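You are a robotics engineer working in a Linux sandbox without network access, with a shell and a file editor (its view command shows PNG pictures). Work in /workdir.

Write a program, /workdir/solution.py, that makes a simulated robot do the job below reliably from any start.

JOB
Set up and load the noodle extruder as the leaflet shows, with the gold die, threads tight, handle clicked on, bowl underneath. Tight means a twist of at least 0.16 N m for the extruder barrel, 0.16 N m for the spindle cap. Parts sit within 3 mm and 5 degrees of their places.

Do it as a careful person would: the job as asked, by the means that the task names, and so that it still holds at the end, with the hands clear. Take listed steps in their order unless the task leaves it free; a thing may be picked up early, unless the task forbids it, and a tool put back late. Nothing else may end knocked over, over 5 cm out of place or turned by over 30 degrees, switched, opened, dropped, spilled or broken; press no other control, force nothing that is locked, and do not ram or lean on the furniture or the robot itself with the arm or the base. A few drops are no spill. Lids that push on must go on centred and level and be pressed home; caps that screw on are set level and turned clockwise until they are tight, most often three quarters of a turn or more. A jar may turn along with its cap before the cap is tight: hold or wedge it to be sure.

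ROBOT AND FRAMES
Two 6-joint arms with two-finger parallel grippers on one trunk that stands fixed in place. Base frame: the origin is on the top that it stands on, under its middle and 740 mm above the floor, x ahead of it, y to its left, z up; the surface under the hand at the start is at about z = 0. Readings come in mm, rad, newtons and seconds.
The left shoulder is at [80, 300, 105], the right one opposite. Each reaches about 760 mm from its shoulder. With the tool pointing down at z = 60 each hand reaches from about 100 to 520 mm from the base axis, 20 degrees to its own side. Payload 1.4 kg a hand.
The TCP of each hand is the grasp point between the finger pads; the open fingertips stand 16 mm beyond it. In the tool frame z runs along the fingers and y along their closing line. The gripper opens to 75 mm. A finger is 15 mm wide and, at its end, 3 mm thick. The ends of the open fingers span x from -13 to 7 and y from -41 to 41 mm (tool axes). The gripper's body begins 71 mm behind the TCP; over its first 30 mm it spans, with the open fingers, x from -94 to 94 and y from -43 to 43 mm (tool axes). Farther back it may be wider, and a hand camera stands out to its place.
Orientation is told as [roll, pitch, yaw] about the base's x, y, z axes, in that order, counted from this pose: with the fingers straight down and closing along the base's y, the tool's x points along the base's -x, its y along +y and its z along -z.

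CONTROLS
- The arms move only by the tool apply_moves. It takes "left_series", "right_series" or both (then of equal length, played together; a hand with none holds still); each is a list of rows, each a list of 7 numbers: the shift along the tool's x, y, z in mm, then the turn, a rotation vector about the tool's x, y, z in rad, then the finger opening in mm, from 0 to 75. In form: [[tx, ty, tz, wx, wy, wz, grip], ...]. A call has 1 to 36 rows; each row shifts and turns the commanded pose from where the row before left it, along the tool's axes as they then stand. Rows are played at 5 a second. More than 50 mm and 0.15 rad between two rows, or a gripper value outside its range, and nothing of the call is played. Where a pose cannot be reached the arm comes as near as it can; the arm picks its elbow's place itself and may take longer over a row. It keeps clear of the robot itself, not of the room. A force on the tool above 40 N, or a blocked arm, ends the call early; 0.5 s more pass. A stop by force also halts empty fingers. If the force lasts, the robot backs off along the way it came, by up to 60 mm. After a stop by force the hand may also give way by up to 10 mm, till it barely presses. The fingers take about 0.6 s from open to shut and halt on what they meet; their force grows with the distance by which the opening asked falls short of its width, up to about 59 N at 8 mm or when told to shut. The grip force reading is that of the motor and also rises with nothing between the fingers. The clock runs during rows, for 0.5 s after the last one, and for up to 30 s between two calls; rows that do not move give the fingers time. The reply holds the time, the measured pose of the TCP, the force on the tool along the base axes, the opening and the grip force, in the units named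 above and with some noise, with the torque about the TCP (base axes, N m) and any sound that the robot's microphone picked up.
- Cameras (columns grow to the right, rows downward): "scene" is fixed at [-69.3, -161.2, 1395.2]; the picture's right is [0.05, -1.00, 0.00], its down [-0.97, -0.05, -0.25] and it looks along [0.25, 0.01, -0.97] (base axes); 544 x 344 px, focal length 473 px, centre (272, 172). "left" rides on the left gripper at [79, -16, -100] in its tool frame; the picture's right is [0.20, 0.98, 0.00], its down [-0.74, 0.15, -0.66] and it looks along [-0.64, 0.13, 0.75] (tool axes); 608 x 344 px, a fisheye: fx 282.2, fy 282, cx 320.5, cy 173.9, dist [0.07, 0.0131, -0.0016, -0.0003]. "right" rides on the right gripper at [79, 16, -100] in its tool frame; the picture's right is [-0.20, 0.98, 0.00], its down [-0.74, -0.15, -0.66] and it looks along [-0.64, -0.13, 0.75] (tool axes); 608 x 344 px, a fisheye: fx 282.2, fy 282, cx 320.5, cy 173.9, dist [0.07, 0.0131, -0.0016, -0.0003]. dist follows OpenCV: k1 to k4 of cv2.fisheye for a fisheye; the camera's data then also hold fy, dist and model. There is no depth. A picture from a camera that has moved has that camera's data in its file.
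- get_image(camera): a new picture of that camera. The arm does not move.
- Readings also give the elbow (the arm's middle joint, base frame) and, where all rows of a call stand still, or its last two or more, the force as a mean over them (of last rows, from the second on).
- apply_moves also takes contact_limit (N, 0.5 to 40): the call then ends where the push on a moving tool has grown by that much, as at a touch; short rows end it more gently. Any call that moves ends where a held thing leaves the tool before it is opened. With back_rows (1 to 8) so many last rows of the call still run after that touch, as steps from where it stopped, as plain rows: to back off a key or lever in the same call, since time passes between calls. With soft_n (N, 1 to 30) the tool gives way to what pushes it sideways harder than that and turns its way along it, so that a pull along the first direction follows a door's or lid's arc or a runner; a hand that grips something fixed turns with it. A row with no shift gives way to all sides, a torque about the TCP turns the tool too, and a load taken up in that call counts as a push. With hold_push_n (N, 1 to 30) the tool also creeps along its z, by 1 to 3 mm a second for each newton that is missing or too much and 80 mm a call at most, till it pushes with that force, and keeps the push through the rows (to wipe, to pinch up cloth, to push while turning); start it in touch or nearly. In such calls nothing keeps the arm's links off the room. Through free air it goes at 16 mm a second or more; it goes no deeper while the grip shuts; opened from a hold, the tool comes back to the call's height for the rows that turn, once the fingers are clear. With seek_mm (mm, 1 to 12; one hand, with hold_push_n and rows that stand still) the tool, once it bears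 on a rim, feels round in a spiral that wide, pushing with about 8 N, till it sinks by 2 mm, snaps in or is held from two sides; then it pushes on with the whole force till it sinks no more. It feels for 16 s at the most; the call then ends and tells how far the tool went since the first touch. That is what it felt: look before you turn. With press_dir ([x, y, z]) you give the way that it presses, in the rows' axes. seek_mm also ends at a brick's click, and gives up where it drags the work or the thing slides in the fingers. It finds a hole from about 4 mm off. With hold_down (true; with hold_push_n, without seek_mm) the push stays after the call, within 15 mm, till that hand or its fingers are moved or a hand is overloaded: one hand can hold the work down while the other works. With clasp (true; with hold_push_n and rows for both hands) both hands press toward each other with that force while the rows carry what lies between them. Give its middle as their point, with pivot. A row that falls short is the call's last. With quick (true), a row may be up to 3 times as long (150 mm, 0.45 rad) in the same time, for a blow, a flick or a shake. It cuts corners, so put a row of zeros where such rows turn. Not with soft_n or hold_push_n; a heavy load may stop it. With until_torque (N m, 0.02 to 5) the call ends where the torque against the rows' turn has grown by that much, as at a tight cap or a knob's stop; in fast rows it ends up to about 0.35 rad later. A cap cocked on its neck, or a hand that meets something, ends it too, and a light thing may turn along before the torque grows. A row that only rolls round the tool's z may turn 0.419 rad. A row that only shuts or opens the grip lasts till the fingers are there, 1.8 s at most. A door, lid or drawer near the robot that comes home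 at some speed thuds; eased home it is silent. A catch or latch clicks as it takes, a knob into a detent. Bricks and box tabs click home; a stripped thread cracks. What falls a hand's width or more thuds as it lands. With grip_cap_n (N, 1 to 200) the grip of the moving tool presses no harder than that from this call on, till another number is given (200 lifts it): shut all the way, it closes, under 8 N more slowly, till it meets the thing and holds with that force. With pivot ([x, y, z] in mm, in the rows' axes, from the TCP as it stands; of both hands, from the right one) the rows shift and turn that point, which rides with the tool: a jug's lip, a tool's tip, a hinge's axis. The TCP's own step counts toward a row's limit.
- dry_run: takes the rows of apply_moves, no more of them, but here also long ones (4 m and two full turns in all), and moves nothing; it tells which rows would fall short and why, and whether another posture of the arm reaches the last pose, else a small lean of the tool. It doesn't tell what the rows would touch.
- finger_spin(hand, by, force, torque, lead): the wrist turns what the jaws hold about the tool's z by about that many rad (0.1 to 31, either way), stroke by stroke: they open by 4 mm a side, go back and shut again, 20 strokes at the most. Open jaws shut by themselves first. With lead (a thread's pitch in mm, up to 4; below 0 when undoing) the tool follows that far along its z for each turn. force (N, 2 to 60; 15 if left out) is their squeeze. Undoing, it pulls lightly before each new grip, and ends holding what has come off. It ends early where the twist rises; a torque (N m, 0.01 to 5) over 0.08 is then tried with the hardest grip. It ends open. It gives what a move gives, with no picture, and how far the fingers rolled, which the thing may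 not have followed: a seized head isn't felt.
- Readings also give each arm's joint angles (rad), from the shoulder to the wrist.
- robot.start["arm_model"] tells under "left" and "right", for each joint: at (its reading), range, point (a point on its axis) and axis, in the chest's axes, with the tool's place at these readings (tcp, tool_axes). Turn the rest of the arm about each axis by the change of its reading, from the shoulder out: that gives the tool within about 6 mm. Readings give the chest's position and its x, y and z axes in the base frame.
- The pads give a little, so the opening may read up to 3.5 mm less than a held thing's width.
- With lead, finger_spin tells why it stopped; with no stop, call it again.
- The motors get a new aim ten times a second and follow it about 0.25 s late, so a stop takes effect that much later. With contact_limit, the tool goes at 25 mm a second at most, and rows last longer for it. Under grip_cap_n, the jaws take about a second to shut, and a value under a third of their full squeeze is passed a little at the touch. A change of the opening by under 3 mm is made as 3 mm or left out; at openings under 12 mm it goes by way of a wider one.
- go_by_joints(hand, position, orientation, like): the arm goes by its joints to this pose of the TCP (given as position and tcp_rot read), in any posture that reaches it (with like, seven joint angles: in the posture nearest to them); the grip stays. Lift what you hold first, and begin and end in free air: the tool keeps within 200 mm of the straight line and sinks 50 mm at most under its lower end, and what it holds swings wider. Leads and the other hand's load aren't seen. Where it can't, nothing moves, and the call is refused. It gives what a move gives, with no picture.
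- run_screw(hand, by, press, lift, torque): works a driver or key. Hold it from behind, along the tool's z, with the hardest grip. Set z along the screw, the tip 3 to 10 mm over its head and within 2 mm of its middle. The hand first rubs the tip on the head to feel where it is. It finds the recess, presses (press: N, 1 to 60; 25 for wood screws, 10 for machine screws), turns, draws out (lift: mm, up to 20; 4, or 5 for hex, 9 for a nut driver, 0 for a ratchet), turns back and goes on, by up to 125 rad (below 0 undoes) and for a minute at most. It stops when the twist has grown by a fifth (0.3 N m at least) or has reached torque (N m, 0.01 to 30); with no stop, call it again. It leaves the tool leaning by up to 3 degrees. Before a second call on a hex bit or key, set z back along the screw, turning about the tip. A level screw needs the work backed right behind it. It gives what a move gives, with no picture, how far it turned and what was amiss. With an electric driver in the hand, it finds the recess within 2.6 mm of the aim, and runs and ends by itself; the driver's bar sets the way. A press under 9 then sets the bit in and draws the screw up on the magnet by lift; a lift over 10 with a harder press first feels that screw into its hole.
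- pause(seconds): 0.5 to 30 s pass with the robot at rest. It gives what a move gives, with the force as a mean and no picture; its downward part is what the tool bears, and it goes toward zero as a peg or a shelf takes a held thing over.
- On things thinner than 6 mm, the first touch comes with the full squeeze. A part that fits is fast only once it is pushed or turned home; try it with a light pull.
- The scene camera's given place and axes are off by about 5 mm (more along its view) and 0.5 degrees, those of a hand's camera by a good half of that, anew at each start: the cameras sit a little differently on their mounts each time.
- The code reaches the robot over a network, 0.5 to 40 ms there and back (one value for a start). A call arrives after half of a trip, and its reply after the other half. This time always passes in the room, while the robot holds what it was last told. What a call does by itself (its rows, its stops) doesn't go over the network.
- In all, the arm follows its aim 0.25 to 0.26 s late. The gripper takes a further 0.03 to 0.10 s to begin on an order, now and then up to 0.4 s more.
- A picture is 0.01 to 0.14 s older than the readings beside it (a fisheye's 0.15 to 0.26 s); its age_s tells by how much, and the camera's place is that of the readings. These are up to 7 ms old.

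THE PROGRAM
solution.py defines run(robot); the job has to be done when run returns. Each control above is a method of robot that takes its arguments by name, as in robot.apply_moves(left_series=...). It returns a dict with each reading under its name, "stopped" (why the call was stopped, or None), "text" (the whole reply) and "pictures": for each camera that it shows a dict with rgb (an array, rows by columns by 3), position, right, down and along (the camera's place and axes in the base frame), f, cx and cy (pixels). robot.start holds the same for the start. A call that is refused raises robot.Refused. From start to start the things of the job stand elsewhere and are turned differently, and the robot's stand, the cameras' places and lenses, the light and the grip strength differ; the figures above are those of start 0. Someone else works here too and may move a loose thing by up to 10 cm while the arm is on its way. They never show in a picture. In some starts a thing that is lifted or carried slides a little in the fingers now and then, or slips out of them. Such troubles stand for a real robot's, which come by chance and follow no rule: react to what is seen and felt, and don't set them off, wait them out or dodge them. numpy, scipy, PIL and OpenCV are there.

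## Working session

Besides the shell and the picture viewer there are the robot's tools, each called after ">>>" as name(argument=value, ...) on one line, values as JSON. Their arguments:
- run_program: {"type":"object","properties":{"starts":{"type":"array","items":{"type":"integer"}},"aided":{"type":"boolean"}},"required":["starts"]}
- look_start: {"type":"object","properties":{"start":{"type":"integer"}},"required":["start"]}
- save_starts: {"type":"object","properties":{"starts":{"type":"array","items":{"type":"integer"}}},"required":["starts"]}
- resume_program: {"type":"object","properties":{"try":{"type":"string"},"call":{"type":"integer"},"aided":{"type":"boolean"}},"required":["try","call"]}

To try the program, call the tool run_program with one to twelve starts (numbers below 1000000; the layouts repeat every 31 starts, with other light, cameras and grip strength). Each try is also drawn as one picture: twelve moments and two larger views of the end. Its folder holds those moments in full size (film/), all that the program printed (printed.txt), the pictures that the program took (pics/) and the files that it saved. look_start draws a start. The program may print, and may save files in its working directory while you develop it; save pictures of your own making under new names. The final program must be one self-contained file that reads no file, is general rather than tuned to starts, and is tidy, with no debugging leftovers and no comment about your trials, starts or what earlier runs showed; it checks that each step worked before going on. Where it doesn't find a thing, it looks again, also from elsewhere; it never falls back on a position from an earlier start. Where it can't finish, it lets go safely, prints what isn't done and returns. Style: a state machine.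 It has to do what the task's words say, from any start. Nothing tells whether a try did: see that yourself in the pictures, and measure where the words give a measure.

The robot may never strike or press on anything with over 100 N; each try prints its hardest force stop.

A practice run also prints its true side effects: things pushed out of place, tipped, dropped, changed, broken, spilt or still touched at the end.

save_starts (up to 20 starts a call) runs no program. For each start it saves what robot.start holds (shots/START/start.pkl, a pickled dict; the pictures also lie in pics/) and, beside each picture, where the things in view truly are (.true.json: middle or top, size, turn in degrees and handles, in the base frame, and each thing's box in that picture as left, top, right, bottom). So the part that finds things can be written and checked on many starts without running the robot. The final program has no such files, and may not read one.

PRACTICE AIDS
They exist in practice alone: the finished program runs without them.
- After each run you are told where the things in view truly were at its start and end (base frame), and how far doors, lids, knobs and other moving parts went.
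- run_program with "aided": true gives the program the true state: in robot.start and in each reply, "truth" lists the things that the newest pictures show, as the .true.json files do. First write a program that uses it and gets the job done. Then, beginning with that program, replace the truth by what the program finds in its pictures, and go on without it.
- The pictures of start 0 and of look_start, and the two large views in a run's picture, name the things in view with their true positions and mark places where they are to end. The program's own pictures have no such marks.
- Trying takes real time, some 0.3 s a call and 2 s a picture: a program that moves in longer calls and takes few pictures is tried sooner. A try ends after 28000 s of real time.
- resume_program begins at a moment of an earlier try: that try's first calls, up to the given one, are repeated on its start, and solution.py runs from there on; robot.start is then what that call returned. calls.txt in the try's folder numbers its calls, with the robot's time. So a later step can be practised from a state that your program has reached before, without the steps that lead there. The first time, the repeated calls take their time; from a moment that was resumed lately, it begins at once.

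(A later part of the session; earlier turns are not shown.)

```bash
cd /workdir; cat src/80_job.py
```

```text
# --------------------------------------------------------- the state machine

PITCH = 3.0   # of both threads
TWIST = 0.25  # N m at which a stroke ends; well over the 0.16 asked for


class Job:
    """Each state is the method of its name, and returns the next state."""
    PATIENCE = 12  # setbacks in one step

    def __init__(self, robot):
        self.robot, self.cell = robot, Cell(robot)
        self.planner, self.stand = Planner(self.cell), self.cell.stand
        self.steps, self.arm = make_steps(), self.cell.arms[0]
        self.views = [arm.view(robot.start) for arm in self.cell.arms]
        self.surveyed, self.setbacks = False, 0
        self.picked = 0     # the count of setbacks when the present part was picked up
        self.fastened = 0   # how often the present part has been screwed or pressed
        self.tight = False  # whether that ended in a high twist or a click
        self.place, self.way = None, 0  # the held part's pose at the release, in the stand's frame, and its way in

    def advance(self, state):
        try:
            return getattr(self, state.name.lower())()
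        except (Setback, self.robot.Refused) as trouble:
            print(f"{state.name}: {trouble}")
            return State.END if state is State.FINISH else State.RECOVER

    @property
    def step(self):
        return self.steps[0]

    @property
    def part(self):
        return self.cell.parts[self.step.name]

    @property
    def helper(self):
        return self.cell.partner(self.arm)

    @property
    def mounted(self):
        """The present part as a shape of the stand, if it is on it."""
        last = self.stand.shapes[-1]
        return last if isinstance(last, Part) and last.name == self.step.name else None

    def resume(self):
        """The state that suits what is known."""
        if not self.steps:
            return State.FINISH
        if not self.surveyed:
            return State.SURVEY
        if self.stand.pose is None:
            return State.FIND
        if self.arm.load is not None:
            return State.CARRY if self.setbacks < self.picked + 3 else State.SET_DOWN
        if self.mounted:
            return State.CHECK
        return State.FIND if self.part.pose is None else State.PICK

    # ---- finding things

    def survey(self):
        """Looks at the whole table from above, calibrates the arms by that, and finds the things."""
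        cell, views, self.views = self.cell, self.views, []
        for arm in cell.arms:
            arm.take_over()
            for angles in SURVEY * arm.mirror + cell.random.uniform(-3, 3, SURVEY.shape) * DEG * (self.setbacks > 0):
                arm.travel([angles])
                views.append(arm.look())
            arm.travel([PARK * arm.mirror])
        points, seen = calibrate(views, [arm.model for arm in cell.arms])
        for arm in cell.arms:
            learn_table_tint(arm.model, views)
        cell.fixtures = find_leaflet(points[seen > 2], cell.random)
        if identify([self.stand], views, WORKSPACE, cell.things(self.stand)):
            raise Setback("the stand was not found")
        cell.table = self.stand.pose[2, 3]
        identify([part for part in cell.parts.values() if part is not self.stand], views, WORKSPACE, cell.things())
        self.planner.spots, self.surveyed = bare_spots(views, cell.table), True
        cell.confirm(self.stand, cell.look_at(cell.arms, self.stand.middle + 40 * Z, 300, 50))
        return self.resume()

    def find(self):
        """Looks for the stand or the part around its last place, then all over the table."""
        cell, views = self.cell, []
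        part = self.stand if self.stand.pose is None else self.part
        idle = [arm for arm in cell.arms if arm.load is None]
        for arm in idle:
            cell.park(arm)
        if part in cell.whereabouts:
            centre = cell.whereabouts[part][:3, 3] * [1, 1, 0] + 20 * Z
            for _ in range(4):
                views += cell.look_at(idle, centre, 290, 55, [view.eye for view in views])
            identify([part], views, np.clip(centre[:2] + [[-150], [150]], *WORKSPACE), cell.things(part))
        if part.pose is None:
            for arm in idle:
                cell.park(arm)
            views += [view for arm in idle for view in cell.sweep(arm)]
            if identify([part], views, WORKSPACE, cell.things(part)):
                raise Setback(f"the {part.name} was not found")
        return self.resume()

    # ---- holding and moving a part

    def pick(self):
        cell, step, part = self.cell, self.step, self.part
        self.arm, hold, relayed = self.planner.pick(step, 0.3 * np.clip(self.setbacks - 1, 0, 3))
        arm, planned = self.arm, part.pose
        cell.park(self.helper)
        arm.open(step.opening)
        cell.go(arm, arm.model.joints(backed_off(planned @ hold, 65)))
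        for distance in (25, 0):
            cell.confirm(part, [arm.look()])
            off = misfit(part.pose, planned, part.middle)
            if norm(off[:3]) > 10 or norm(off[3:]) > 12 * DEG:
                raise Setback(f"the {part.name} lies differently")
            arm.settle(backed_off(part.pose @ hold, distance), 1.2 + distance / 15, step=7)
        arm.shut(step.force, step.closing)
        if not step.held_by(arm):
            raise Setback(f"the fingers did not close on the {part.name}")
        arm.load, arm.hold, arm.sounds = part, inverse(step.tipping @ hold), ""
        self.picked, self.fastened, self.tight = self.setbacks, 0, False
        arm.glide(shift((6 if self.under_the_plate() else 45) * Z) @ arm.goal, 6)
        self.measure_load(arm.look())
        return State.SET_DOWN if relayed else State.CARRY

    def under_the_plate(self):
        return self.step.sideways and Box([-125, -90, 0], [125, 90, 75]).distance(
            apply(inverse(self.stand.pose), self.arm.carried.middle)) < 0

    def measure_load(self, view, *others):
        """Finds how the part sits in the fingers, in which it may have shifted or swung."""
        arm, fits = self.arm, []
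        normal = self.cell.random.normal
        wobbles = shift(normal(0, [5, 1, 4], (30, 3))) @ spin(normal(0, 5 * DEG, (30, 3)))
        swings = turn(Y, np.array([-12, 12, -24, 24, -36, 36, -50, 50, -70, 70]) * DEG)
        for changes, spread, doubt in ((np.eye(4)[None], (4, 6), 0), (wobbles, (4, 8), 0.08), (swings, (6, 10), 0.12)):
            starts = [[arm.carried.at(pose)] for pose in view.tool @ about(5 * Z, changes) @ arm.hold]
            (support,), (held,) = best_fit(starts, [spread], [view, *map(copy, others)], [0] + [2] * len(others),
                                           self.cell.things())
            fits.append((support - doubt, held))
            if support > 0.6:
                break
        merit, held = max(fits, key=first)
        if merit < 0.3 or not self.step.held_by(arm):
            raise Setback(f"the {held.name} cannot be made out in the fingers")
        arm.hold = inverse(view.tool) @ held.pose

    def sunk(self, tool):
        """How far the hand is below the tool pose."""
        return (tool[:3, 3] - self.arm.tool[:3, 3])[2]

    def lower(self, tool, depth, guided=0, inside=np.inf):
        """Lowers the hand from the tool pose, till the depth is reached or it bears on something; returns the depth.

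        Over the first `guided` mm, where nothing can be in the way, the hand is steered back to its line.
        It pushes lightly until it is `inside` mm down, and more firmly from there.
        """
        arm, aim = self.arm, max(0, self.sunk(tool))
        while True:
            reached = self.sunk(tool)
            if reached > depth - 0.7 or aim > reached + (9 if reached > inside else 4.5) or arm.force[2] > 22:
                return reached
            if reached < guided and aim > 1:
                arm.correct(shift(-aim * Z) @ tool)
            aim += 4 if inside < reached < depth - 8 else 2
            arm.follow([shift(-aim * Z) @ tool], still=0)

    def let_go(self, opening):
        """Opens the fingers and draws them back; straight up at first, if they are boxed in."""
        arm = self.arm
        arm.open(opening)
        arm.load = None
        arm.unwind()
        if arm.width < opening - 5:
            arm.open(max(0, arm.width - 3))
            arm.glide(shift(15 * Z) @ arm.goal, 5)
        arm.glide(shift(12 * self.step.sideways * Z) @ backed_off(arm.goal, 45), 5)

    def set_down(self):
        """Leaves the held part on a bare place of the table, to be taken anew."""
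        arm, part = self.arm, self.part
        self.cell.park(self.helper)
        above = shift(35 * Z) @ self.planner.set_down(self.step, arm)
        self.cell.go(arm, arm.model.joints(above))
        arm.settle(shift(-20 * Z) @ above, 2)
        self.lower(arm.goal, 25, 8)
        arm.relax()
        part.pose = arm.carried.pose
        self.let_go(self.step.opening)
        self.setbacks += 1
        return self.resume() if self.setbacks < self.PATIENCE else State.FINISH

    def carry(self):
        """Brings the part to just over its entry, while the other hand's camera watches."""
        cell, step, arm = self.cell, self.step, self.arm
        cost, tools = self.planner.on_stand(step, arm, inverse(arm.hold)[None])
        self.way, _, index = np.unravel_index(cost.argmin(), cost.shape)
        there = self.under_the_plate()
        if there:
            index = norm(rotvec(inverse(arm.tool) @ tools[0])).argmin()
        elif cost.min() > 200:
            return State.SET_DOWN
        self.place = step.places[index]
        cell.confirm(self.stand, self.watch(), arm.carried)
        if not there:
            cell.go(arm, arm.model.joints(self.way_in()[0]))
            self.gauge()
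            for pose in self.way_in():
                arm.settle(pose, 2, step=6)
        return State.SEAT

    def way_in(self):
        return self.step.ways_in(self.stand.pose, self.stand.pose @ self.place @ inverse(self.arm.hold))[self.way]

    def watch(self, *unlike):
        """A view of the entry by the other hand, from where it is not in the way."""
        arm, poses = self.arm, self.way_in()[::-1]
        future = arm.model.joints(np.array([*poses, backed_off(poses[0], 45)]))
        target = apply(self.stand.pose, (self.step.entry + 12) * Z)
        return self.cell.look_at([self.helper], target, 190, 25, unlike, [*future[joint_room(future) > -1], arm.q])

    def side_views(self):
        """Two views of the entry by the other hand; the first from where it is, if that will do."""
        view, target = self.helper.look(), apply(self.stand.pose, (self.step.entry + 20) * Z)
        views = [view] if view.shows(target[None]).all() and norm(view.eye - target) < 400 else self.watch()
        return views + self.watch(*[each.eye for each in views] * 2)

    def gauge(self):
        """Measures the held part against the stand, from its own hand's camera and from two places of the other's."""
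        arm, others = self.arm, self.side_views()
        own = arm.look()
        self.measure_load(own)
        supports, (stand, held) = best_fit([[copy(self.stand), arm.carried]], [(5, 3), (0.3, 1.5)], others,
                                           [3] * len(others), [arm.hand, *self.cell.things(self.stand)])
        if supports[0] < 0.42:
            raise Setback("the stand does not match the pictures")
        if supports[1] < 0.28:
            self.measure_load(own, *others)
            raise Setback(f"the {held.name} sits otherwise in the fingers")
        self.stand.pose = self.fit_closely(stand, held, [own, *others], [arm.hand])
        arm.hold = inverse(own.tool) @ held.pose

    def spread(self, mm, degrees):
        """How far the part may be from where it is expected. Once let go, the bowl stands flat on the base."""
        return (np.array([mm, mm, 0.2]), 0.2) if self.step.sideways and self.arm.load is None else (mm, degrees)

    def fit_closely(self, stand, part, views, blockers):
        """Refines the part together with the top of the assembly, where it goes; returns the stand's pose."""
        high = [shape.corners[:, 2].max() > self.step.entry - 12.5 for shape in stand.shapes]
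        top, rest = (replace(stand, shapes=[shape for shape, up in zip(stand.shapes, high) if up == wanted])
                     for wanted in (True, False))
        fit_edges([top, part], [(1, 0.1), self.spread(2, 4)], views, [0] + [1] * (len(views) - 1),
                  (3, 2.5, 2, 1.5, 1.5), blockers + [rest] * bool(rest.shapes))
        return top.pose

    def seat(self):
        """Lines the part up, lowers it into its place and lets go."""
        step, arm = self.step, self.arm
        for _ in range(3):
            self.gauge()
            over, foot = self.way_in()[-1], arm.hold[:3, 3]
            miss = norm((apply(over, foot) - apply(arm.tool, foot))[:2])
            arm.settle(over, 0.6, foot, 4)
            if miss < 3:
                break
        if not step.sideways:
            self.insert(over)
        self.mount(step.release, heading_of(self.place[:3, 0]))
        if step.fastening is State.PRESS:
            self.push_home(22)
        self.let_go(step.parting)
        return State.CHECK

    def insert(self, over):
        """Lowers the part into its place, and feels for the way in where it bears on a rim."""
        step, arm = self.step, self.arm
        depth = step.entry + 7 - step.release
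        goal, enough = depth + 3 * (step.fastening is not State.CHECK), min(depth - 3, 13)
        if self.lower(over, goal, 5, 11) < enough:
            self.rub(over)
            found = shift((arm.tool - over)[:3, 3] * [1, 1, 0]) @ over
            if self.lower(found, goal, 0, 10) < enough:
                raise Setback(f"the {step.name} does not go in")
        arm.relax()

    def rub(self, over):
        """Leads the part round in a widening spiral, pressing lightly, till it sinks."""
        angles, start = np.arange(1, 109) * 30 * DEG, self.sunk(over)
        spiral = np.linspace(3.5, 7.5, len(angles))[:, None] * turn(Z, angles)[:, :3, 0]
        for arc in np.split(spiral, 36):
            self.arm.follow(shift(arc - start * Z) @ over, -2.8 * Z, still=0)
            if self.sunk(over) > start + 2.8:
                return

    def mount(self, height, heading=0.0):
        """Notes the part as one with the stand."""
        self.stand.shapes.append(self.part.at(shift(height * Z) @ turn(Z, heading)))
        self.part.pose = self.arm.load = None

    # ---- fastening and checking

    def screw(self):
        """Turns the part clockwise, stroke by stroke, till the fingers slip at well over the twist asked for."""
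        cell, step = self.cell, self.step
        self.arm, grip, angles = self.planner.stroke(step)
        arm, origin = self.arm, self.stand.pose
        circle = origin @ shift((step.release - 2) * Z) @ turn(Z, angles) @ grip
        cell.park(self.helper)
        arm.open()
        cell.go(arm, arm.model.joints(backed_off(circle[0], 40)))
        self.fastened, self.tight, snug = self.fastened + 1, False, False
        for stroke in range(12):
            cell.confirm(self.stand, [arm.look()])
            tools = shift(apply(self.stand.pose, step.entry * Z) - apply(origin, step.entry * Z)) @ circle
            arm.settle(tools[0], 1.2)
            arm.shut(max(20, 3 * stroke))
            if not step.held_by(arm):
                raise Setback(f"the fingers did not close on the {step.name}")
            if snug:
                turned, self.tight = self.tighten(tools)
                snug = turned < len(tools)
            else:
                turned = self.twist(tools)
                snug = turned < len(tools)
            self.mounted.pose[2, 3] = max(step.seat, self.mounted.pose[2, 3] - PITCH * turned * 5 / 360)
            arm.open()
            if self.tight:
                self.let_go(OPEN)
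                return State.CHECK
            arm.follow([*tools[turned - 1:0:-2], tools[0]])
        raise Setback(f"the {step.name} does not get tight")

    def tighten(self, tools):
        """Turns on in small steps till the twist is high; returns how many poses were passed, and whether it is."""
        arm, readings = self.arm, [0, 0]
        for count, (a, b) in enumerate(zip(tools, tools[1:9]), 2):
            for pose in line(a, b, 15):
                arm.follow([pose], still=0)
                readings.append(arm.torque[2])
                if min(readings[-2:]) > 0.3 or min(readings[-4:]) > TWIST:
                    return count, True
        return count, False

    def twist(self, tools):
        """Follows the stroke till the twist rises; returns how many of its poses were passed."""
        try:
            self.arm.follow(tools[1:], until_torque=TWIST)
        except Setback as stop:
            if "torque" not in str(stop):
                raise
            return max(1, norm(rotvec(inverse(self.arm.tool) @ tools)).argmin())
        return len(tools)

    def push_home(self, most):
        """Pushes down harder and harder, till the click is heard or the fingers slide; returns the force."""
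        arm, pose = self.arm, self.arm.tool
        for force in range(4, most + 1, 3):
            arm.follow([pose], -force * Z)
            self.tight = "snap" in arm.sounds or "click" in arm.sounds
            if self.tight or norm(arm.tool[:3, 3] - pose[:3, 3]) > 5 + force / 4:
                break
        arm.follow([pose], -force / 2 * Z)
        arm.relax()
        return force

    def press(self):
        """Presses the handle home with the tips of the shut fingers."""
        cell, step = self.cell, self.step
        self.arm, tool = self.planner.poke(step, self.stand.pose @ self.mounted.pose)
        arm, origin = self.arm, self.stand.pose
        cell.park(self.helper)
        arm.shut(20)
        cell.go(arm, arm.model.joints(shift(35 * Z) @ tool))
        cell.confirm(self.stand, [arm.look()])
        above = shift(apply(self.stand.pose, step.entry * Z) - apply(origin, step.entry * Z) + 7 * Z) @ tool
        arm.settle(above, 1, 16 * Z)
        self.fastened += 1
        arm.sounds = ""
        if self.lower(above, 14, 5) < 11 and self.push_home(34) > 30 and self.fastened > 1:
            self.tight = True
        self.let_go(0)
        arm.open()
        return State.CHECK

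    def check(self):
        """Measures how the part sits on the assembly, and goes on to fasten it, to the next step, or to mend it."""
        cell, step, part, stand = self.cell, self.step, self.part, self.stand
        loose = step.fastening is not State.CHECK and not self.tight
        target, views = apply(stand.pose, (step.entry + 10) * Z), []
        for _ in range(2):
            for arm, elevation in ((self.arm, 20 if step.sideways else 50), (self.helper, 25)):
                views += cell.look_at([arm], target, 190, elevation, [view.eye for view in views])
            cell.confirm(stand, views)
            support, offset = self.measure_mounted(views)
            aside, height = norm(apply(offset, part.centre * Z)[:2]), offset[2, 3]
            right = (support > 0.35 and aside < step.play and tilt_of(offset) < 4 * DEG
                     and height < (step.release if loose else step.seat) + 3)
            if right:
                break
        stand.shapes.pop()
        if support < 0.35:
            cell.lose(part, stand.pose)
            raise Setback(f"the {step.name} is not on the stand")
        if not right and not self.fastened:
            part.pose = stand.pose @ offset
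            if step.sideways:
                step.opening = step.parting + 4
            raise Setback(f"the {step.name} does not sit right")
        level = np.clip(height, step.seat, step.release) if loose else step.seat
        self.mount(level, heading_of(offset[:3, 0]))
        if loose or not right:
            return step.fastening if self.fastened < 4 else State.FINISH
        self.steps.pop(0)
        self.setbacks = 0
        return self.resume()

    def measure_mounted(self, views):
        """How well the part just mounted matches the views, and its pose in the stand's frame."""
        step, stand, expected = self.step, self.stand, self.mounted.pose
        beneath = replace(stand, shapes=stand.shapes[:-1])
        spun = shift(-expected[:3, 3]) @ expected
        if step.sideways:
            likely, amiss = [expected], shift(np.vstack([SPINS[::6, :3, 0] * 9, SPINS[::3, :3, 0] * 20])) @ expected
        else:
            likely = [expected, *shift(np.outer([step.seat, step.seat + 6], Z)) @ spun]
            amiss = shift(step.entry * Z) @ SPINS[::6] @ turn(Y, 14 * DEG) @ inverse(SPINS[::6]) @ spun
        for starts in (likely, [*likely, *amiss]):
            options = [[copy(beneath), self.part.at(stand.pose @ start)] for start in starts]
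            (_, support), (fitted, part) = best_fit(options, [(3, 2), self.spread(4, 6)], views,
                                                    [0] + [2] * (len(views) - 1), self.cell.things(stand))
            if support > 0.5:
                break
        stand.pose = self.fit_closely(fitted, part, views, [])
        return support, inverse(stand.pose) @ part.pose

    # ---- trouble and the end

    def recover(self):
        """Takes stock of what the hand holds, and gets it clear of the things."""
        arm, cell = self.arm, self.cell
        self.setbacks += 1
        if self.setbacks >= self.PATIENCE:
            return State.FINISH
        if not self.surveyed:
            return State.SURVEY
        for each in cell.arms:
            each.take_over()
        if arm.load is not None and not self.step.held_by(arm):
            dropped = arm.carried
            if self.stand.pose is not None and norm((dropped.middle - self.stand.middle)[:2]) < 15:
                self.mount(self.step.release)
            else:
                cell.lose(arm.load, dropped.pose)
                arm.load = None
        close = self.stand.pose is not None and cell.gaps(arm, arm.q[None], arm.width)[0, :2].min() < 20
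        if arm.load is None and close:
            self.let_go(min(OPEN, max(arm.opening, arm.width + 14)))
        elif close and not self.under_the_plate():
            arm.glide(shift(45 * Z) @ arm.goal, 6)
        return self.resume()

    def finish(self):
        """Tells what is not done, puts down what is held, and takes the hands away."""
        for step in self.steps:
            print(f"not done: {step.name}")
        if self.arm.load is not None:
            try:
                self.set_down()
            except Setback:
                self.lower(self.arm.tool, self.arm.tool[2, 3])
                self.arm.relax()
                self.let_go(self.step.opening)
        for arm in self.cell.arms if self.surveyed else ():
            self.cell.park(arm)
        return State.END


def run(robot):
    job, state = Job(robot), State.SURVEY
    while state is not State.END:
        state = job.advance(state)
```

```bash
cd /workdir; cat src/75_steps.py
```

```text
# ------------------------------------------------- the steps and their grasps

class State(Enum):
    SURVEY, FIND, PICK, SET_DOWN, CARRY, SEAT, SCREW, PRESS, CHECK, RECOVER, FINISH, END = (auto() for _ in range(12))


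SPINS = turn(Z, np.arange(0, 360, 10) * DEG)


def grips(heights, leans, depth, rolls=(0, 180), swings=(0,), out=0):
    """Tool poses in a part's frame; the pads meet it `depth` beyond the TCP and `out` from its axis."""
    return np.array([shift([-out, 0, height]) @ turn(Y, -lean * DEG) @ DOWN @ turn(Z, roll * DEG)
                     @ turn(Y, swing * DEG) @ shift(-depth * Z)
                     for height, lean, roll, swing in itertools.product(heights, leans, rolls, swings)])


def backed_off(tools, distance):
    """The tool poses drawn back and up, along the pads."""
    closing = tools[..., :3, 1]
    return shift(distance * unit(Z - closing[..., 2:] * closing - tools[..., :3, 2])) @ tools


@dataclass
class Step:
    """How one part is held and put on. Heights are those of its foot over the stand's."""
    name: str
    holds: np.ndarray
    width: float          # between the fingers that hold it
    force: float          # of the grip
    entry: float          # height at which it meets the assembly,
    release: float        # at which it is let go,
    seat: float           # and at which it is home
    lays: tuple = (0,)    # tilts at which it may be set down
    opening: float = OPEN
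    closing: float = 0.0   # the opening asked for when it is gripped
    parting: float = OPEN  # the opening that lets go of it
    twins: np.ndarray = field(default_factory=SPINS.copy)  # turns that leave its shape as it is
    fastening: State = State.CHECK
    working: np.ndarray = None  # tool poses for screwing or pressing it
    play: float = 2.2     # how far off the axis it may end
    sideways: bool = False
    tipping: np.ndarray = field(default_factory=np.eye(4).copy)  # what shutting the fingers does to the hold
    cant: np.ndarray = field(default_factory=np.eye(4).copy)     # its pose when let go, from the pose it then falls into

    def held_by(self, arm):
        """Whether the fingers press on something as wide as the part."""
        return arm.grip > 0.8 and 0.85 * self.width - 2 < arm.width < self.width + 12

    @property
    def places(self):
        """The part's poses at the release, in the stand's frame.

        The bowl stays tipped, which keeps the hand away from the stand's plate.
        """
        return shift(self.release * Z) @ SPINS @ self.cant

    def ways_in(self, stand, tools):
        """Lists of tool poses that lead from free air to just over the entry, given the poses at the release."""
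        over = self.entry - self.release + (0 if self.sideways else 7)
        if not self.sideways:
            return [[shift(height * Z) @ tools for height in (over + 28, over)]]
        side = np.sign((tools[..., :3, 3:] - stand[:3, 3:])[..., 0] @ stand[:3, 1])[..., None] * stand[:3, 1]
        return [[shift(96 * out * side + (over + up) * Z) @ about(stand[:3, 3], turn(Z, out * swing * DEG)) @ tools
                 for out, up in ((1, 30), (1, 2), (0.5, 0), (0, 0))] for swing in (0, -30, 30)]


def make_steps():
    both_ends = np.vstack([SPINS, about(31 * Z, DOWN) @ SPINS])
    return [
        Step("gold die", grips([19], [2, 12, 22, 35, 65], 10), 43.6, 25, 93, 86, 81.3, opening=70, parting=54),
        Step("barrel", np.vstack([grips([44, 58], [35, 50, 65, 80, 90], 3), grips([8], [100, 115, 130], 3)]), 49.2, 30, 93, 87, 81.3, (0, 95),
             fastening=State.SCREW, working=grips([58], [22, 30, 42], 4, [0])),
        Step("dough", grips([51], [8, 20, 32, 45, 60, 75], 6), 34, 2, 159.3, 130, 84, (0, 90), closing=31.5, parting=55, twins=both_ends, play=5),
        Step("piston", np.vstack([grips([21.5], [2, 12, 25, 35, 45], 10), grips([21.5], [65], 10, [0])]), 14.8, 20, 159.3, 149, 146, opening=50, parting=24),
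        Step("cap", grips([15], [45, 60, 72, 85, 100, 115], 3), 56.8, 30, 159.3, 153, 147, (0, 90),
             fastening=State.SCREW, working=grips([15], [42, 52], 3, [0])),
        Step("handle", grips([13], [3, 14, 25, 30, 35, 45, 55], 8), 23, 55, 239, 229.5, 227.5, opening=55, parting=50,
             twins=SPINS[::18], fastening=State.PRESS, working=grips([21.4], [25, 35, 45, 55], 16)),
        Step("bowl", grips([27], [28.5], 8, (90, -90), (-37,), 42), 4, 40, 15, 15, 15, opening=34, parting=19,
             play=2.6, sideways=True, tipping=about([-44, 0, 33], turn(Y, 10 * DEG)),
             cant=shift(3 * Z) @ about(-26.4 * X, turn(Y, -10 * DEG)))]


class Planner:
    """Chooses arms and grasps by the room that they leave."""

    def __init__(self, cell):
        self.cell, self.spots = cell, np.zeros((0, 3))

    def effort(self, arm, tools, opening, without=None, floor=BOARD, daring=0):
        """The cost of taking the tool through the poses along axis 0; infinite where it cannot go.

        With daring (0 to 1) it may come nearer to the ends of the joints and to the robot itself.
        """
        q = np.moveaxis(arm.model.joints(np.array(tools)), 0, -2)
        room = joint_room(q).min(-1) / DEG - 2.5 + 2 * daring
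        cost, able = np.full(room.shape, np.inf), room > 0
        if able.any():
            parked = [PARK * self.cell.partner(arm).mirror]
            gaps = self.cell.gaps(arm, q[able].reshape(-1, 6), opening, False, without, parked)
            gaps = gaps.reshape(able.sum(), -1, 3).min(1)
            slack = np.c_[room[able] / 6, (gaps + [2 - floor, 2, 25 * daring]) / [3, 4, 5]]
            cost[able] = np.where((slack > 0).all(1), (1 / slack.clip(1e-6)).sum(1), np.inf)
            cost[able] += 0.2 * np.maximum(BOARD - gaps[:, 0], 0)
        return cost

    def on_table(self, step, arm, pose, holds, daring=0):
        """Costs and tool poses, by hold and twin, of taking the part from the pose or leaving it there."""
        part, tools = self.cell.parts[step.name], pose @ step.twins @ holds[:, None]
        floor = np.clip(part.at(pose).corners[:, 2].min() - self.cell.table, -3, BOARD + 2)
        cost = self.effort(arm, [backed_off(tools, d) for d in (0, 25, 65)], step.opening, part, floor, daring)
        return cost + max(0, -arm.side * pose[1, 3]) / 150, tools

    def on_stand(self, step, arm, holds):
        """Costs by way in, hold and spin, and tool poses by hold and spin, of putting the part on the assembly."""
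        stand, part = self.cell.stand.pose, self.cell.parts[step.name]
        tools = stand @ step.places @ holds[:, None]
        cost = np.maximum([self.effort(arm, way, step.width, part) for way in step.ways_in(stand, tools)],
                          self.effort(arm, [tools, backed_off(tools, 45)], step.parting, part))
        return cost + 2.5 * (not part.round) * np.abs(step.places[:, 0, 0]), tools

    def lay_poses(self, step):
        """Ways for the part to rest on free and bare places of the table."""
        part = self.cell.parts[step.name]
        room = np.min([thing.distance(self.spots + 20 * Z) for thing in self.cell.things(part)], 0)
        free, chosen = self.spots[room > 70], []
        for spot in free[np.argsort(-np.minimum(room[room > 70], 110) + 0.3 * norm(free - [290, 0, 0]))]:
            if len(chosen) < 7 and all(norm(spot - other) > 80 for other in chosen):
                chosen.append(spot)
        return [shift(spot + self.cell.table * Z) @ pose for spot in chosen for pose in resting_poses(part, step.lays, 8)]

    def by_arm(self, step, pose=None):
        """The least cost for each arm and hold at a pose on the table, or else on the assembly."""
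        return np.array([self.on_stand(step, arm, step.tipping @ step.holds)[0].min((0, 2)) if pose is None else
                         self.on_table(step, arm, pose, step.holds)[0].min(1) for arm in self.cell.arms])

    def pick(self, step, whim):
        """The arm, its hold, and whether the part has to be set down on the way; names the part's pose to suit.

        A whim scatters the costs, so that a grasp that has failed is not chosen for ever.
        """
        cell, part = self.cell, self.cell.parts[step.name]
        home, detour = self.by_arm(step), None
        for daring in (0, 0.5, 1):
            here = np.array([self.on_table(step, arm, part.pose, step.holds, daring)[0] for arm in cell.arms])
            here *= cell.random.lognormal(0, whim, home.shape)[..., None]
            for _ in range(15):
                best = (here + home[..., None]).min()
                if detour is None and best > (1e9 if step.sideways else 12):
                    stops = [self.by_arm(step, lay) for lay in self.lay_poses(step)]
                    detour = 4 + np.min([stop + (stop + home).min() for stop in stops] + [home + np.inf], 0)
                onward = home if detour is None else np.minimum(home, detour)
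                total = here + onward[..., None]
                if np.isinf(total.min()):
                    break
                index, hold, twin = np.unravel_index(total.argmin(), total.shape)
                arm, pose = cell.arms[index], part.pose @ step.twins[twin]
                if arm.may_take([backed_off(pose @ step.holds[hold], d) for d in (65, 25, 0)], step.opening):
                    part.pose = pose
                    return arm, step.holds[hold], onward[index, hold] < home[index, hold]
                here[index, hold, twin] = np.inf
        raise Setback(f"no grasp takes the {step.name} to its place")

    def set_down(self, step, arm):
        """The tool pose at which to leave the held part, so that it can best be taken on from there."""
        home, options = self.by_arm(step), []
        for lay in self.lay_poses(step):
            cost, tools = self.on_table(step, arm, lay, inverse(arm.hold)[None])
            if np.isfinite(cost.min()):
                options.append((cost.min() + min((self.by_arm(step, lay) + home).min(), 500), tools[0, cost.argmin()]))
        if not options:
            raise Setback(f"no room to set the {step.name} down")
        return min(options, key=first)[1]

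    def stroke(self, step):
        """The arm, the grip and the falling angles of the longest stroke that screws the part on."""
        angles, options = np.arange(360, -360, -5) * DEG, []
        for arm, grip in itertools.product(self.cell.arms, step.working):
            tools = self.cell.stand.pose @ shift(step.release * Z) @ turn(Z, angles) @ grip
            cost = self.effort(arm, [tools, shift(-6 * Z) @ tools, backed_off(tools, 40)], OPEN)
            for run, in ndimage.find_objects(ndimage.label(cost < 9)[0]):
                options.append((min(len(angles[run]), 30) - cost[run].mean(), arm, grip, angles[run][:30]))
        if not options or len(max(options, key=first)[3]) < 7:
            raise Setback(f"no room to turn the {step.name}")
        return max(options, key=first)[1:]

    def poke(self, step, pose):
        """The arm and the most upright tool pose at which shut fingers press on the part."""
        tools = pose @ SPINS @ step.working[:, None]
        cost = np.array([self.effort(arm, [shift(height * Z) @ tools for height in (10, 35)], 0) for arm in self.cell.arms])
        cost += 6 * tools[..., 2, 2]
        index, *which = np.unravel_index(cost.argmin(), cost.shape)
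        if np.isinf(cost.min()):
            raise Setback(f"no room to press the {step.name}")
        return self.cell.arms[index], tools[tuple(which)]
```

```bash
cd /workdir; cat src/00_head.py src/60_arm.py src/70_cell.py
```

```text
"""Sets up and loads the noodle extruder in the order of its leaflet.

The hand cameras survey the table, which also calibrates the arms. Parts are
found and measured by fitting edge models to the pictures. A state machine then
takes each part through finding, picking, placing, fastening and checking.

Lengths are in mm, angles in rad, forces in N. A pose is a 4 x 4 matrix; most
functions also take whole stacks of them.
"""
import itertools
import re
from contextlib import suppress
from copy import copy
from dataclasses import dataclass, field, replace
from enum import Enum, auto
from functools import cached_property
from operator import itemgetter

import cv2
import numpy as np
from scipy import ndimage, sparse
from scipy.sparse.csgraph import connected_components, dijkstra
from scipy.spatial import ConvexHull
from scipy.spatial.distance import cdist
from scipy.spatial.transform import Rotation

DEG = np.pi / 180
X, Y, Z = np.eye(3)
first = itemgetter(0)


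class Setback(Exception):
    """A move or a check did not come out as planned."""
# ------------------------------------------------------------ driving an arm

OPEN = 75.0
PARK = np.array([15, -20, 100, 70, 0, 0]) * DEG  # joint angles of the left arm


class Arm:
    """Moves one arm to true poses, and keeps its readings and what it holds."""

    def __init__(self, robot, name):
        self.robot, self.name, self.side = robot, name, SIDES[name]
        self.model = Model(self.side)
        self.mirror = np.array([self.side, 1, 1, 1, self.side, self.side])
        self.opening, self.load, self.hold = OPEN, None, None
        self.q, self.way, self.sounds = np.zeros(6), np.zeros(6), ""
        self.read(robot.start)
        self.aim = self.goal = self.probe = None
        # The joints are led by their drift, and by their friction in the direction of the move.
        self.drift, self.friction, self.heading = np.zeros(6), np.array([0.3, 0.3, 0.3, 0.4, 0.4, 0.4]) * DEG, np.zeros(6)

    def read(self, reply):
        raw = reply[f"{self.name}_joint angles"]
        q = self.mirror * [-raw[0], raw[1], raw[3], raw[4], raw[5] - np.pi / 2, raw[6]]
        self.way, self.q = np.where(np.abs(q - self.q) > 0.006, np.sign(q - self.q), self.way), q
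        self.width, self.grip = reply[f"{self.name}_grip_width"], reply[f"{self.name}_grip_force"]
        self.force, self.torque = np.array(reply[f"{self.name}_force"]), np.array(reply[f"{self.name}_torque"])
        self.sounds += reply["text"].partition("heard")[2].partition("\n")[0]

    @property
    def tool(self):
        return self.model.tool(self.q, self.way)

    @property
    def carried(self):
        """The load at its place, as the fingers have squashed it."""
        load, pose = self.load, self.tool @ self.hold
        if not load.soft:
            return load.at(pose)
        squash = np.diag([1, np.clip((self.width + 0.5) / (2 * load.radius), 0.7, 1), 1, 1])
        return replace(load, shapes=[load.at(squash)], pose=pose)

    @property
    def hand(self):
        return fixture("hand", hand_solids(self.width, 1.5), self.tool)

    def balls(self, frames, opening, loaded):
        """Centres and radii of balls that cover the links, the hand and its load, in this order."""
        balls = hand_balls(self.side, opening)
        if loaded and self.load is not None:
            held = self.load.at(self.hold)
            balls = np.vstack([balls, [*held.middle, 0.7 * held.radius], np.pad(held.corners[::5], ((0, 0), (0, 1)))])
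        links = apply(frames[..., LINK_BALLS[:, 0], :, :], LINK_BALLS[:, None, 1:4])[..., 0, :]
        return (np.concatenate([links, apply(frames[..., 6, :, :], balls[:, :3])], -2),
                np.r_[LINK_BALLS[:, 4], balls[:, 3]])

    def take_over(self):
        """Makes the commanded pose known again, by commanding the present one."""
        self.aim = np.clip(self.q + self.give(self.q), LOWEST + 0.02, HIGHEST - 0.02)
        pose = forward(self.side, self.aim)
        angles = Rotation.from_matrix((pose @ DOWN)[:3, :3]).as_euler("xyz")
        with suppress(self.robot.Refused):
            self.read(self.robot.go_by_joints(hand=self.name, position=pose[:3, 3].tolist(), orientation=angles.tolist()))
        self.goal, self.drift = self.tool, np.zeros(6)

    def give(self, q, push=(0, 0, 0)):
        """How far the soft joints must be led to bear the load and to push with it."""
        frames = link_frames(self.side, q)
        if self.load is None:
            return joint_torques(frames, frames[..., 6, :3, 3], push) / STIFFNESS
        centre = (frames[..., 6, :, :] @ self.hold @ [0, 0, self.load.centre, 1])[..., :3]
        return joint_torques(frames, centre, 9.81 * self.load.mass * Z + push) / STIFFNESS

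    def series(self, poses, opening):
        """The rows that lead the commanded pose from the first of the poses through the others."""
        steps = inverse(np.array(poses[:-1])) @ poses[1:]
        return {f"{self.name}_series": np.c_[steps[:, :3, 3], rotvec(steps), [opening] * len(steps)].round(6).tolist()}

    def may_take(self, tools, opening):
        """Whether the controller, which guards the robot itself, would let the hand take the tool poses."""
        via, last = PARK * self.mirror, self.model.joints(np.array(tools))
        path = np.vstack([np.linspace(self.aim, via, 4), np.linspace(via, last[0], 7)[1:-1], last])
        text = self.robot.dry_run(**self.series(forward(self.side, path), opening))["text"]
        short = re.findall(r"\d+", text.partition("(")[0])
        return "robot's body" not in text or int(short[-1]) < len(path) - len(tools)

    def play(self, aims, **options):
        """Plays one row for each set of joint angles; raises Setback where the arm does not follow."""
        if not np.isfinite(aims).all():
            raise Setback("a pose is out of reach")
        aims = np.clip(aims, LOWEST + 0.01, HIGHEST - 0.01)
        poses = [forward(self.side, self.aim)]
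        for pose in forward(self.side, aims):
            poses.extend(line(poses[-1], pose, 44))
        for begin in range(0, len(poses) - 1, 36):
            reply = self.robot.apply_moves(**self.series(poses[begin:begin + 37], self.opening), **options)
            self.read(reply)
            if reply["stopped"] or "out of reach" in reply["text"]:
                self.take_over()
                raise Setback(reply["stopped"] or f"the {self.name} arm fell short")
        self.aim = aims[-1]

    def rest(self, rows=3, **options):
        self.play(np.tile(self.aim, (rows, 1)), **options)

    def travel(self, corners):
        """Goes through the corners along straight lines in joint space, gently at each."""
        if joint_distance(self.q + self.give(self.q), self.aim) > 12:
            self.take_over()
        path, pace = [], 30 if self.load is None else 22
        for a, b in zip([self.aim - self.give(self.aim)] + list(corners), corners):
            t = np.linspace(0, np.pi, int(1.57 * joint_distance(a, b) / pace) + 3)[1:, None]
            path.extend(a + (b - a) * (1 - np.cos(t)) / 2)
        path = np.array(path + [path[-1]] * 2)
        self.play(path + self.give(path))
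        self.goal, self.drift = self.model.tool(path[-1]), np.zeros(6)

    def follow(self, poses, push=(0, 0, 0), still=1, **options):
        """Plays one row for each true pose."""
        path = self.model.joints(np.array([self.tool, *poses]))
        headings = np.tanh(np.diff(path, axis=0) / (0.03 * DEG))
        aims = path[1:] + self.give(path[1:], np.array(push)) + self.drift + headings * self.friction
        self.goal, self.heading = poses[-1], headings[-1]
        self.play(np.vstack([aims] + [aims[-1]] * still), **options)

    def glide(self, pose, step=10):
        self.follow(line(self.goal, pose, step))

    def correct(self, pose, gain=0.4):
        """Learns drift and friction from what the joints lack to the pose."""
        lack = np.nan_to_num(self.model.joints(pose) - self.model.joints(self.tool))
        self.drift = np.clip(self.drift + gain * lack, -3 * DEG, 3 * DEG)
        self.friction = np.clip(self.friction + gain * lack * self.heading, 0.05 * DEG, 1.2 * DEG)

    def settle(self, pose, tolerance=1.2, point=(0, 0, 0), step=10):
        """Glides to the pose and works off what a point of the tool lacks to its place."""
        self.glide(pose, step)
        for _ in range(9):
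            self.correct(pose)
            off = misfit(self.tool, pose, apply(pose, point))
            if norm(off[:3] * [1, 1, 0.6]) < tolerance and norm(off[3:]) < 1.2 * DEG * tolerance ** 0.5:
                return
            self.follow([pose])
        if norm(off[:3]) > 5:
            raise Setback(f"the {self.name} hand is held back")

    def unwind(self):
        """Drops what was learnt while the hand was held back, so that the next move starts true."""
        self.drift, self.friction = self.drift.clip(-0.2 * DEG, 0.2 * DEG), self.friction.clip(0.15 * DEG, 0.45 * DEG)
        self.goal = self.tool

    def relax(self):
        """Stops pushing on whatever the hand touches."""
        self.follow([self.tool])

    def open(self, opening=OPEN):
        self.opening = float(opening)
        self.rest(3)

    def shut(self, force, opening=0.0):
        self.opening = opening
        self.rest(1, grip_cap_n=force)
        for _ in range(6):
            before = self.width
            self.rest(2)
            if before - self.width < 0.6:
                break

    def view(self, reply):
        self.probe = View(reply["pictures"][self.name], self.model, self.q, self.way, self.width)
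        return copy(self.probe)

    def would_see(self, q, points, blockers):
        """The share of the points that the camera would show from these joint angles."""
        self.probe.place(self.model.tool(q))
        return self.probe.shows(points, blockers).mean()

    def look(self):
        self.rest(2)
        return self.view(self.robot.get_image(camera=self.name))
# --------------------------------------------------------- room to move in

# Joint angles of the left arm from which its camera sees its half of the table, all well above it.
SURVEY = np.array([
    [-8, -8, 118, 81, 44, -89], [-4, -34, 128, 75, 48, -101], [-69, -16, 133, 75, 60, -82], [-63, -35, 122, 73, 24, -50],
    [-45, -18, 108, 82, -18, -57], [-83, -31, 117, 81, 16, 63], [48, -17, 111, 81, -8, 2], [12, -26, 116, 78, -2, 27],
    [-51, -8, 131, -26, 15, 64], [-9, -21, 137, 18, -57, 99], [8, -30, 133, 56, -58, 85], [61, -33, 137, 65, -52, 90],
    [-35, 18, 58, 79, -19, 89], [-58, -3, 95, 72, 21, 70], [44, -6, 98, 79, -39, -43], [81, -29, 121, 78, -19, -69],
    [34, -34, 115, 69, -14, -25]]) * DEG
UNSURVEYED = fixture("far side", [Box([525, -900, 0], [900, 900, 95]), Box([640, -900, 0], [900, 900, 900])])
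CUBE = np.array(list(itertools.product((-1, 1), repeat=3)))
POLE = np.array([[0, 0, 0], [-60, 0, 900.0]])


class Cell:
    """The arms and the things on the table; finds free ways and viewpoints among them."""

    def __init__(self, robot):
        self.arms = [Arm(robot, name) for name in SIDES]
        self.parts, self.table = make_parts(), 0.0
        self.stand = self.parts["stand"]
        self.fixtures, self.whereabouts = [], {}
        self.random = np.random.default_rng(0)

    def partner(self, arm):
        return self.arms[arm is self.arms[0]]

    def things(self, *without):
        """What is known to stand on the table."""
        without += tuple(arm.load for arm in self.arms)
        things = [part for part in [*self.parts.values(), *self.fixtures] if part.pose is not None and part not in without]
        if self.stand.pose is None and self.stand in self.whereabouts and self.stand not in without:
            last = self.whereabouts[self.stand]
            top = self.stand.at(last).corners[:, 2].max()
            things.append(fixture("stand, somewhere", [Box([-180, -135, 0], [180, 135, top])], last))
        return things

    def lose(self, part, pose):
        """Notes that the part is not at this pose, though probably near it."""
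        self.whereabouts[part], part.pose = pose, None

    def confirm(self, part, views, *others):
        """Refines the pose of a thing that stands still; raises Setback if it is not there."""
        if not views:
            return
        blockers = [*self.things(part), *others, *(arm.hand for arm in self.arms)]
        turns = turn(Z, np.array([0] if part.round else [-8, -4, 0, 4, 8]) * DEG)
        lined = max((line_up(part, pose, views, 3, 3) for pose in about(part.middle, turns) @ part.pose), key=first)[1]
        (support,), (fitted,) = best_fit([[part.at(part.pose)], [part.at(lined)]], [(5, 5)], views,
                                         [0] + [2.5] * (len(views) - 1), blockers)
        if support < 0.35:
            self.lose(part, part.pose)
            raise Setback(f"the {part.name} is not where it was")
        part.pose = fitted.pose

    def gaps(self, arm, q, opening, loaded=True, without=None, partner_at=None):
        """For each set of joint angles: the height over the table, the gap to things, and that to the robot."""
        centres, radii = arm.balls(arm.model.frames(q), opening, loaded)
        height = centres[..., 2] - self.table
        near = np.min([thing.distance(centres) for thing in [*self.things(without), UNSURVEYED]], 0)

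        # The controller guards the robot by the readings alone, and wants a wide berth.
        frames, partner = link_frames(arm.side, q), self.partner(arm)
        centres, foot = arm.balls(frames, opening, loaded)[0], np.array([60, 300 * arm.side, 0])
        hand, shoulder, elbow = centres[:, len(LINK_BALLS):], frames[:, None, 1, :3, 3], frames[:, None, 2, :3, 3]
        own = np.minimum(segment_distance(centres, *POLE) - 50, norm(centres) - 88)
        own[:, len(LINK_BALLS):] = np.min([own[:, len(LINK_BALLS):], segment_distance(hand, foot, foot + 60 * Z) - 70,
                                           norm(hand - shoulder) - 65, segment_distance(hand, shoulder, elbow) - 45], 0)
        for angles in [partner.q] if partner_at is None else partner_at:
            others, sizes = partner.balls(link_frames(partner.side, angles), partner.opening, True)
            own = np.minimum(own, (cdist(centres.reshape(-1, 3), others) - sizes - 60).min(1).reshape(own.shape))
        # Over the shoulder's upright axis, the controller would swing the whole arm round.
        outreach = ((frames[:, 4, :3, 3] - foot) * frames[:, 0, :3, 0]).sum(1)
        own = np.minimum(own, outreach[:, None] - 60 + radii)
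        return (np.array([height, near, own]) - radii).min(-1).T

    def detours(self, arm, ends):
        """Random joint angles around and above the straight ways between the two ends, the nearest first."""
        tools, normal = arm.model.tool(ends), self.random.normal
        share, scatter = self.random.uniform(-0.5, 1.5, (120, 1)).clip(0, 1), self.random.uniform(0.2, 1, (120, 1))
        offsets = share * (tools[1] - tools[0])[:3, 3] + scatter * normal([0, 0, 80], [80, 80, 60], (120, 3))
        q = np.vstack([arm.model.joints(shift(offsets) @ tools[0] @ spin(share * rotvec(inverse(tools[0]) @ tools[1]))),
                       ends[0] + share * (ends[1] - ends[0])
                       + scatter * normal([0, -15, -5, 5, 0, 0], [25, 25, 25, 30, 20, 20], (120, 6)) * DEG,
                       PARK * arm.mirror])
        q = q[joint_room(q) > 2 * DEG]
        return q[np.argsort(joint_distance(q[:, None], ends).sum(1))]

    def route(self, arm, goal, margin):
        """Corners of a way in joint space that keeps the margin, less near its ends; None if none is found.

        A tree of paths grows from either end, till the two meet.
        """
        ends = np.array([arm.q, goal])
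        at_ends = self.gaps(arm, ends, arm.opening) - 1.5

        def free(q):
            growth = joint_distance(q[:, None], ends)[..., None] * [0.15, 0.15, 0.02]
            needed = np.minimum((at_ends + growth).min(1), [margin + BOARD, margin, 3])
            return (self.gaps(arm, q, arm.opening) > needed).all(1)

        def reach(a, b):
            way = np.linspace(a, b, int(joint_distance(a, b) / 14) + 3)
            clear = free(way[1:])
            return b if clear.all() else way[int(0.75 * clear.argmin())]

        def grow(tree, target):
            path = min(tree, key=lambda each: joint_distance(each[-1], target))
            tree.append([*path, reach(path[-1], target)])
            return tree[-1]

        trees, detours = ([[arm.q]], [[goal]]), self.detours(arm, ends)
        for count, target in enumerate([goal, *detours[free(detours)]]):
            one = grow(trees[count % 2], target)
            other = grow(trees[1 - count % 2], one[-1])
            if other[-1] is one[-1]:
                path, corners = (one + other[-2::-1])[::(-1) ** count], []
                while len(path) > 1:
                    path = path[next((i for i in range(len(path) - 1, 1, -1) if reach(path[0], path[i]) is path[i]), 1):]
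                    corners.append(path[0])
                return corners
        return None

    def way(self, arm, goal):
        """The route with as wide a berth as there is."""
        routes = (self.route(arm, goal, margin) for margin in (70, 40, 20, 12) if joint_room(goal) > 0)
        return next((corners for corners in routes if corners is not None), None)

    def go(self, arm, goal):
        corners = self.way(arm, goal)
        if corners is None:
            raise Setback(f"no free way for the {arm.name} arm")
        arm.travel(corners)

    def park(self, arm):
        if joint_distance(arm.q, PARK * arm.mirror) > 30:
            self.go(arm, PARK * arm.mirror)

    def viewpoint(self, arm, target, distance, elevation, unlike=(), partner_at=None):
        """Cost and joint angles of a clear view of the target, as square as may be to those from the eyes in `unlike`."""
        heading, roll, rise, sideways, upward, scale = self.random.uniform(
            [-180, -180, 8, -30, 8, 0.9], [180, 180, 85, 30, 26, 1.8], (12000, 6)).T
        cameras = (shift(target) @ turn(Z, heading * DEG) @ turn(Y, (90 + rise) * DEG) @ turn(Z, roll * DEG)
                   @ shift(-distance * scale[:, None] * Z) @ turn(Y, sideways * DEG) @ turn(X, -upward * DEG))
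        q = arm.model.joints(cameras @ inverse(arm.model.mount))
        eyes = cameras[:, :3, 3]
        cost = 1.5 * scale + ((rise - elevation) / 35) ** 2 + joint_distance(q, arm.q) / 3000
        for eye in unlike:
            cost += 2 * (unit(eyes - target) @ unit(eye - target)) ** 2
        order = np.flatnonzero(joint_room(q) > 3 * DEG)
        order = order[np.argsort(cost[order])]
        partner = self.partner(arm)
        others, sizes = partner.balls(partner.model.frames(partner.q if partner_at is None else partner_at[0]), 40, False)
        tall = [thing for thing in self.things() if thing.distance(target) > 30]
        around = target + np.vstack([CUBE * 25, CUBE * 25, CUBE * [70, 70, 20] - 55 * Z])
        around[:, 2] = np.maximum(around[:, 2], 10)
        options = [(np.inf, np.full(6, np.nan))]
        for batch in np.array_split(order, len(order) // 150 + 1) if len(order) else ():
            for i in batch[(self.gaps(arm, q[batch], arm.opening, partner_at=partner_at) > [60, 50, 8]).all(1)]:
                clear = (segment_distance(others[:, None], eyes[i], around[:8]) > sizes[:, None]).all(0).mean()
                options.append((cost[i] + 4 * (1 - arm.would_see(q[i], around, tall)) + 2 * (1 - clear), q[i]))
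            if len(options) > 120:
                break
        return min(options, key=first)

    def look_at(self, arms, target, distance, elevation, unlike=(), partner_at=None):
        """A view of the target by the arm that has the best one, in a list that is empty if none has."""
        for _ in range(3):
            options = [(*self.viewpoint(arm, target, distance, elevation, unlike, partner_at), arm) for arm in arms]
            cost, q, arm = min(options, key=first)
            corners = self.way(arm, q) if np.isfinite(cost) else None
            if corners is not None:
                arm.travel(corners)
                return [arm.look()]
        return []

    def sweep(self, arm):
        """Views of the arm's half of the table, from other places each time."""
        q = SURVEY * arm.mirror + self.random.uniform(-6, 6, SURVEY.shape) * DEG
        views = []
        for angles in q[(joint_room(q) > 0) & (self.gaps(arm, q, arm.opening) > [60, 30, 8]).all(1)]:
            self.go(arm, angles)
            views.append(arm.look())
        self.park(arm)
        return views
```

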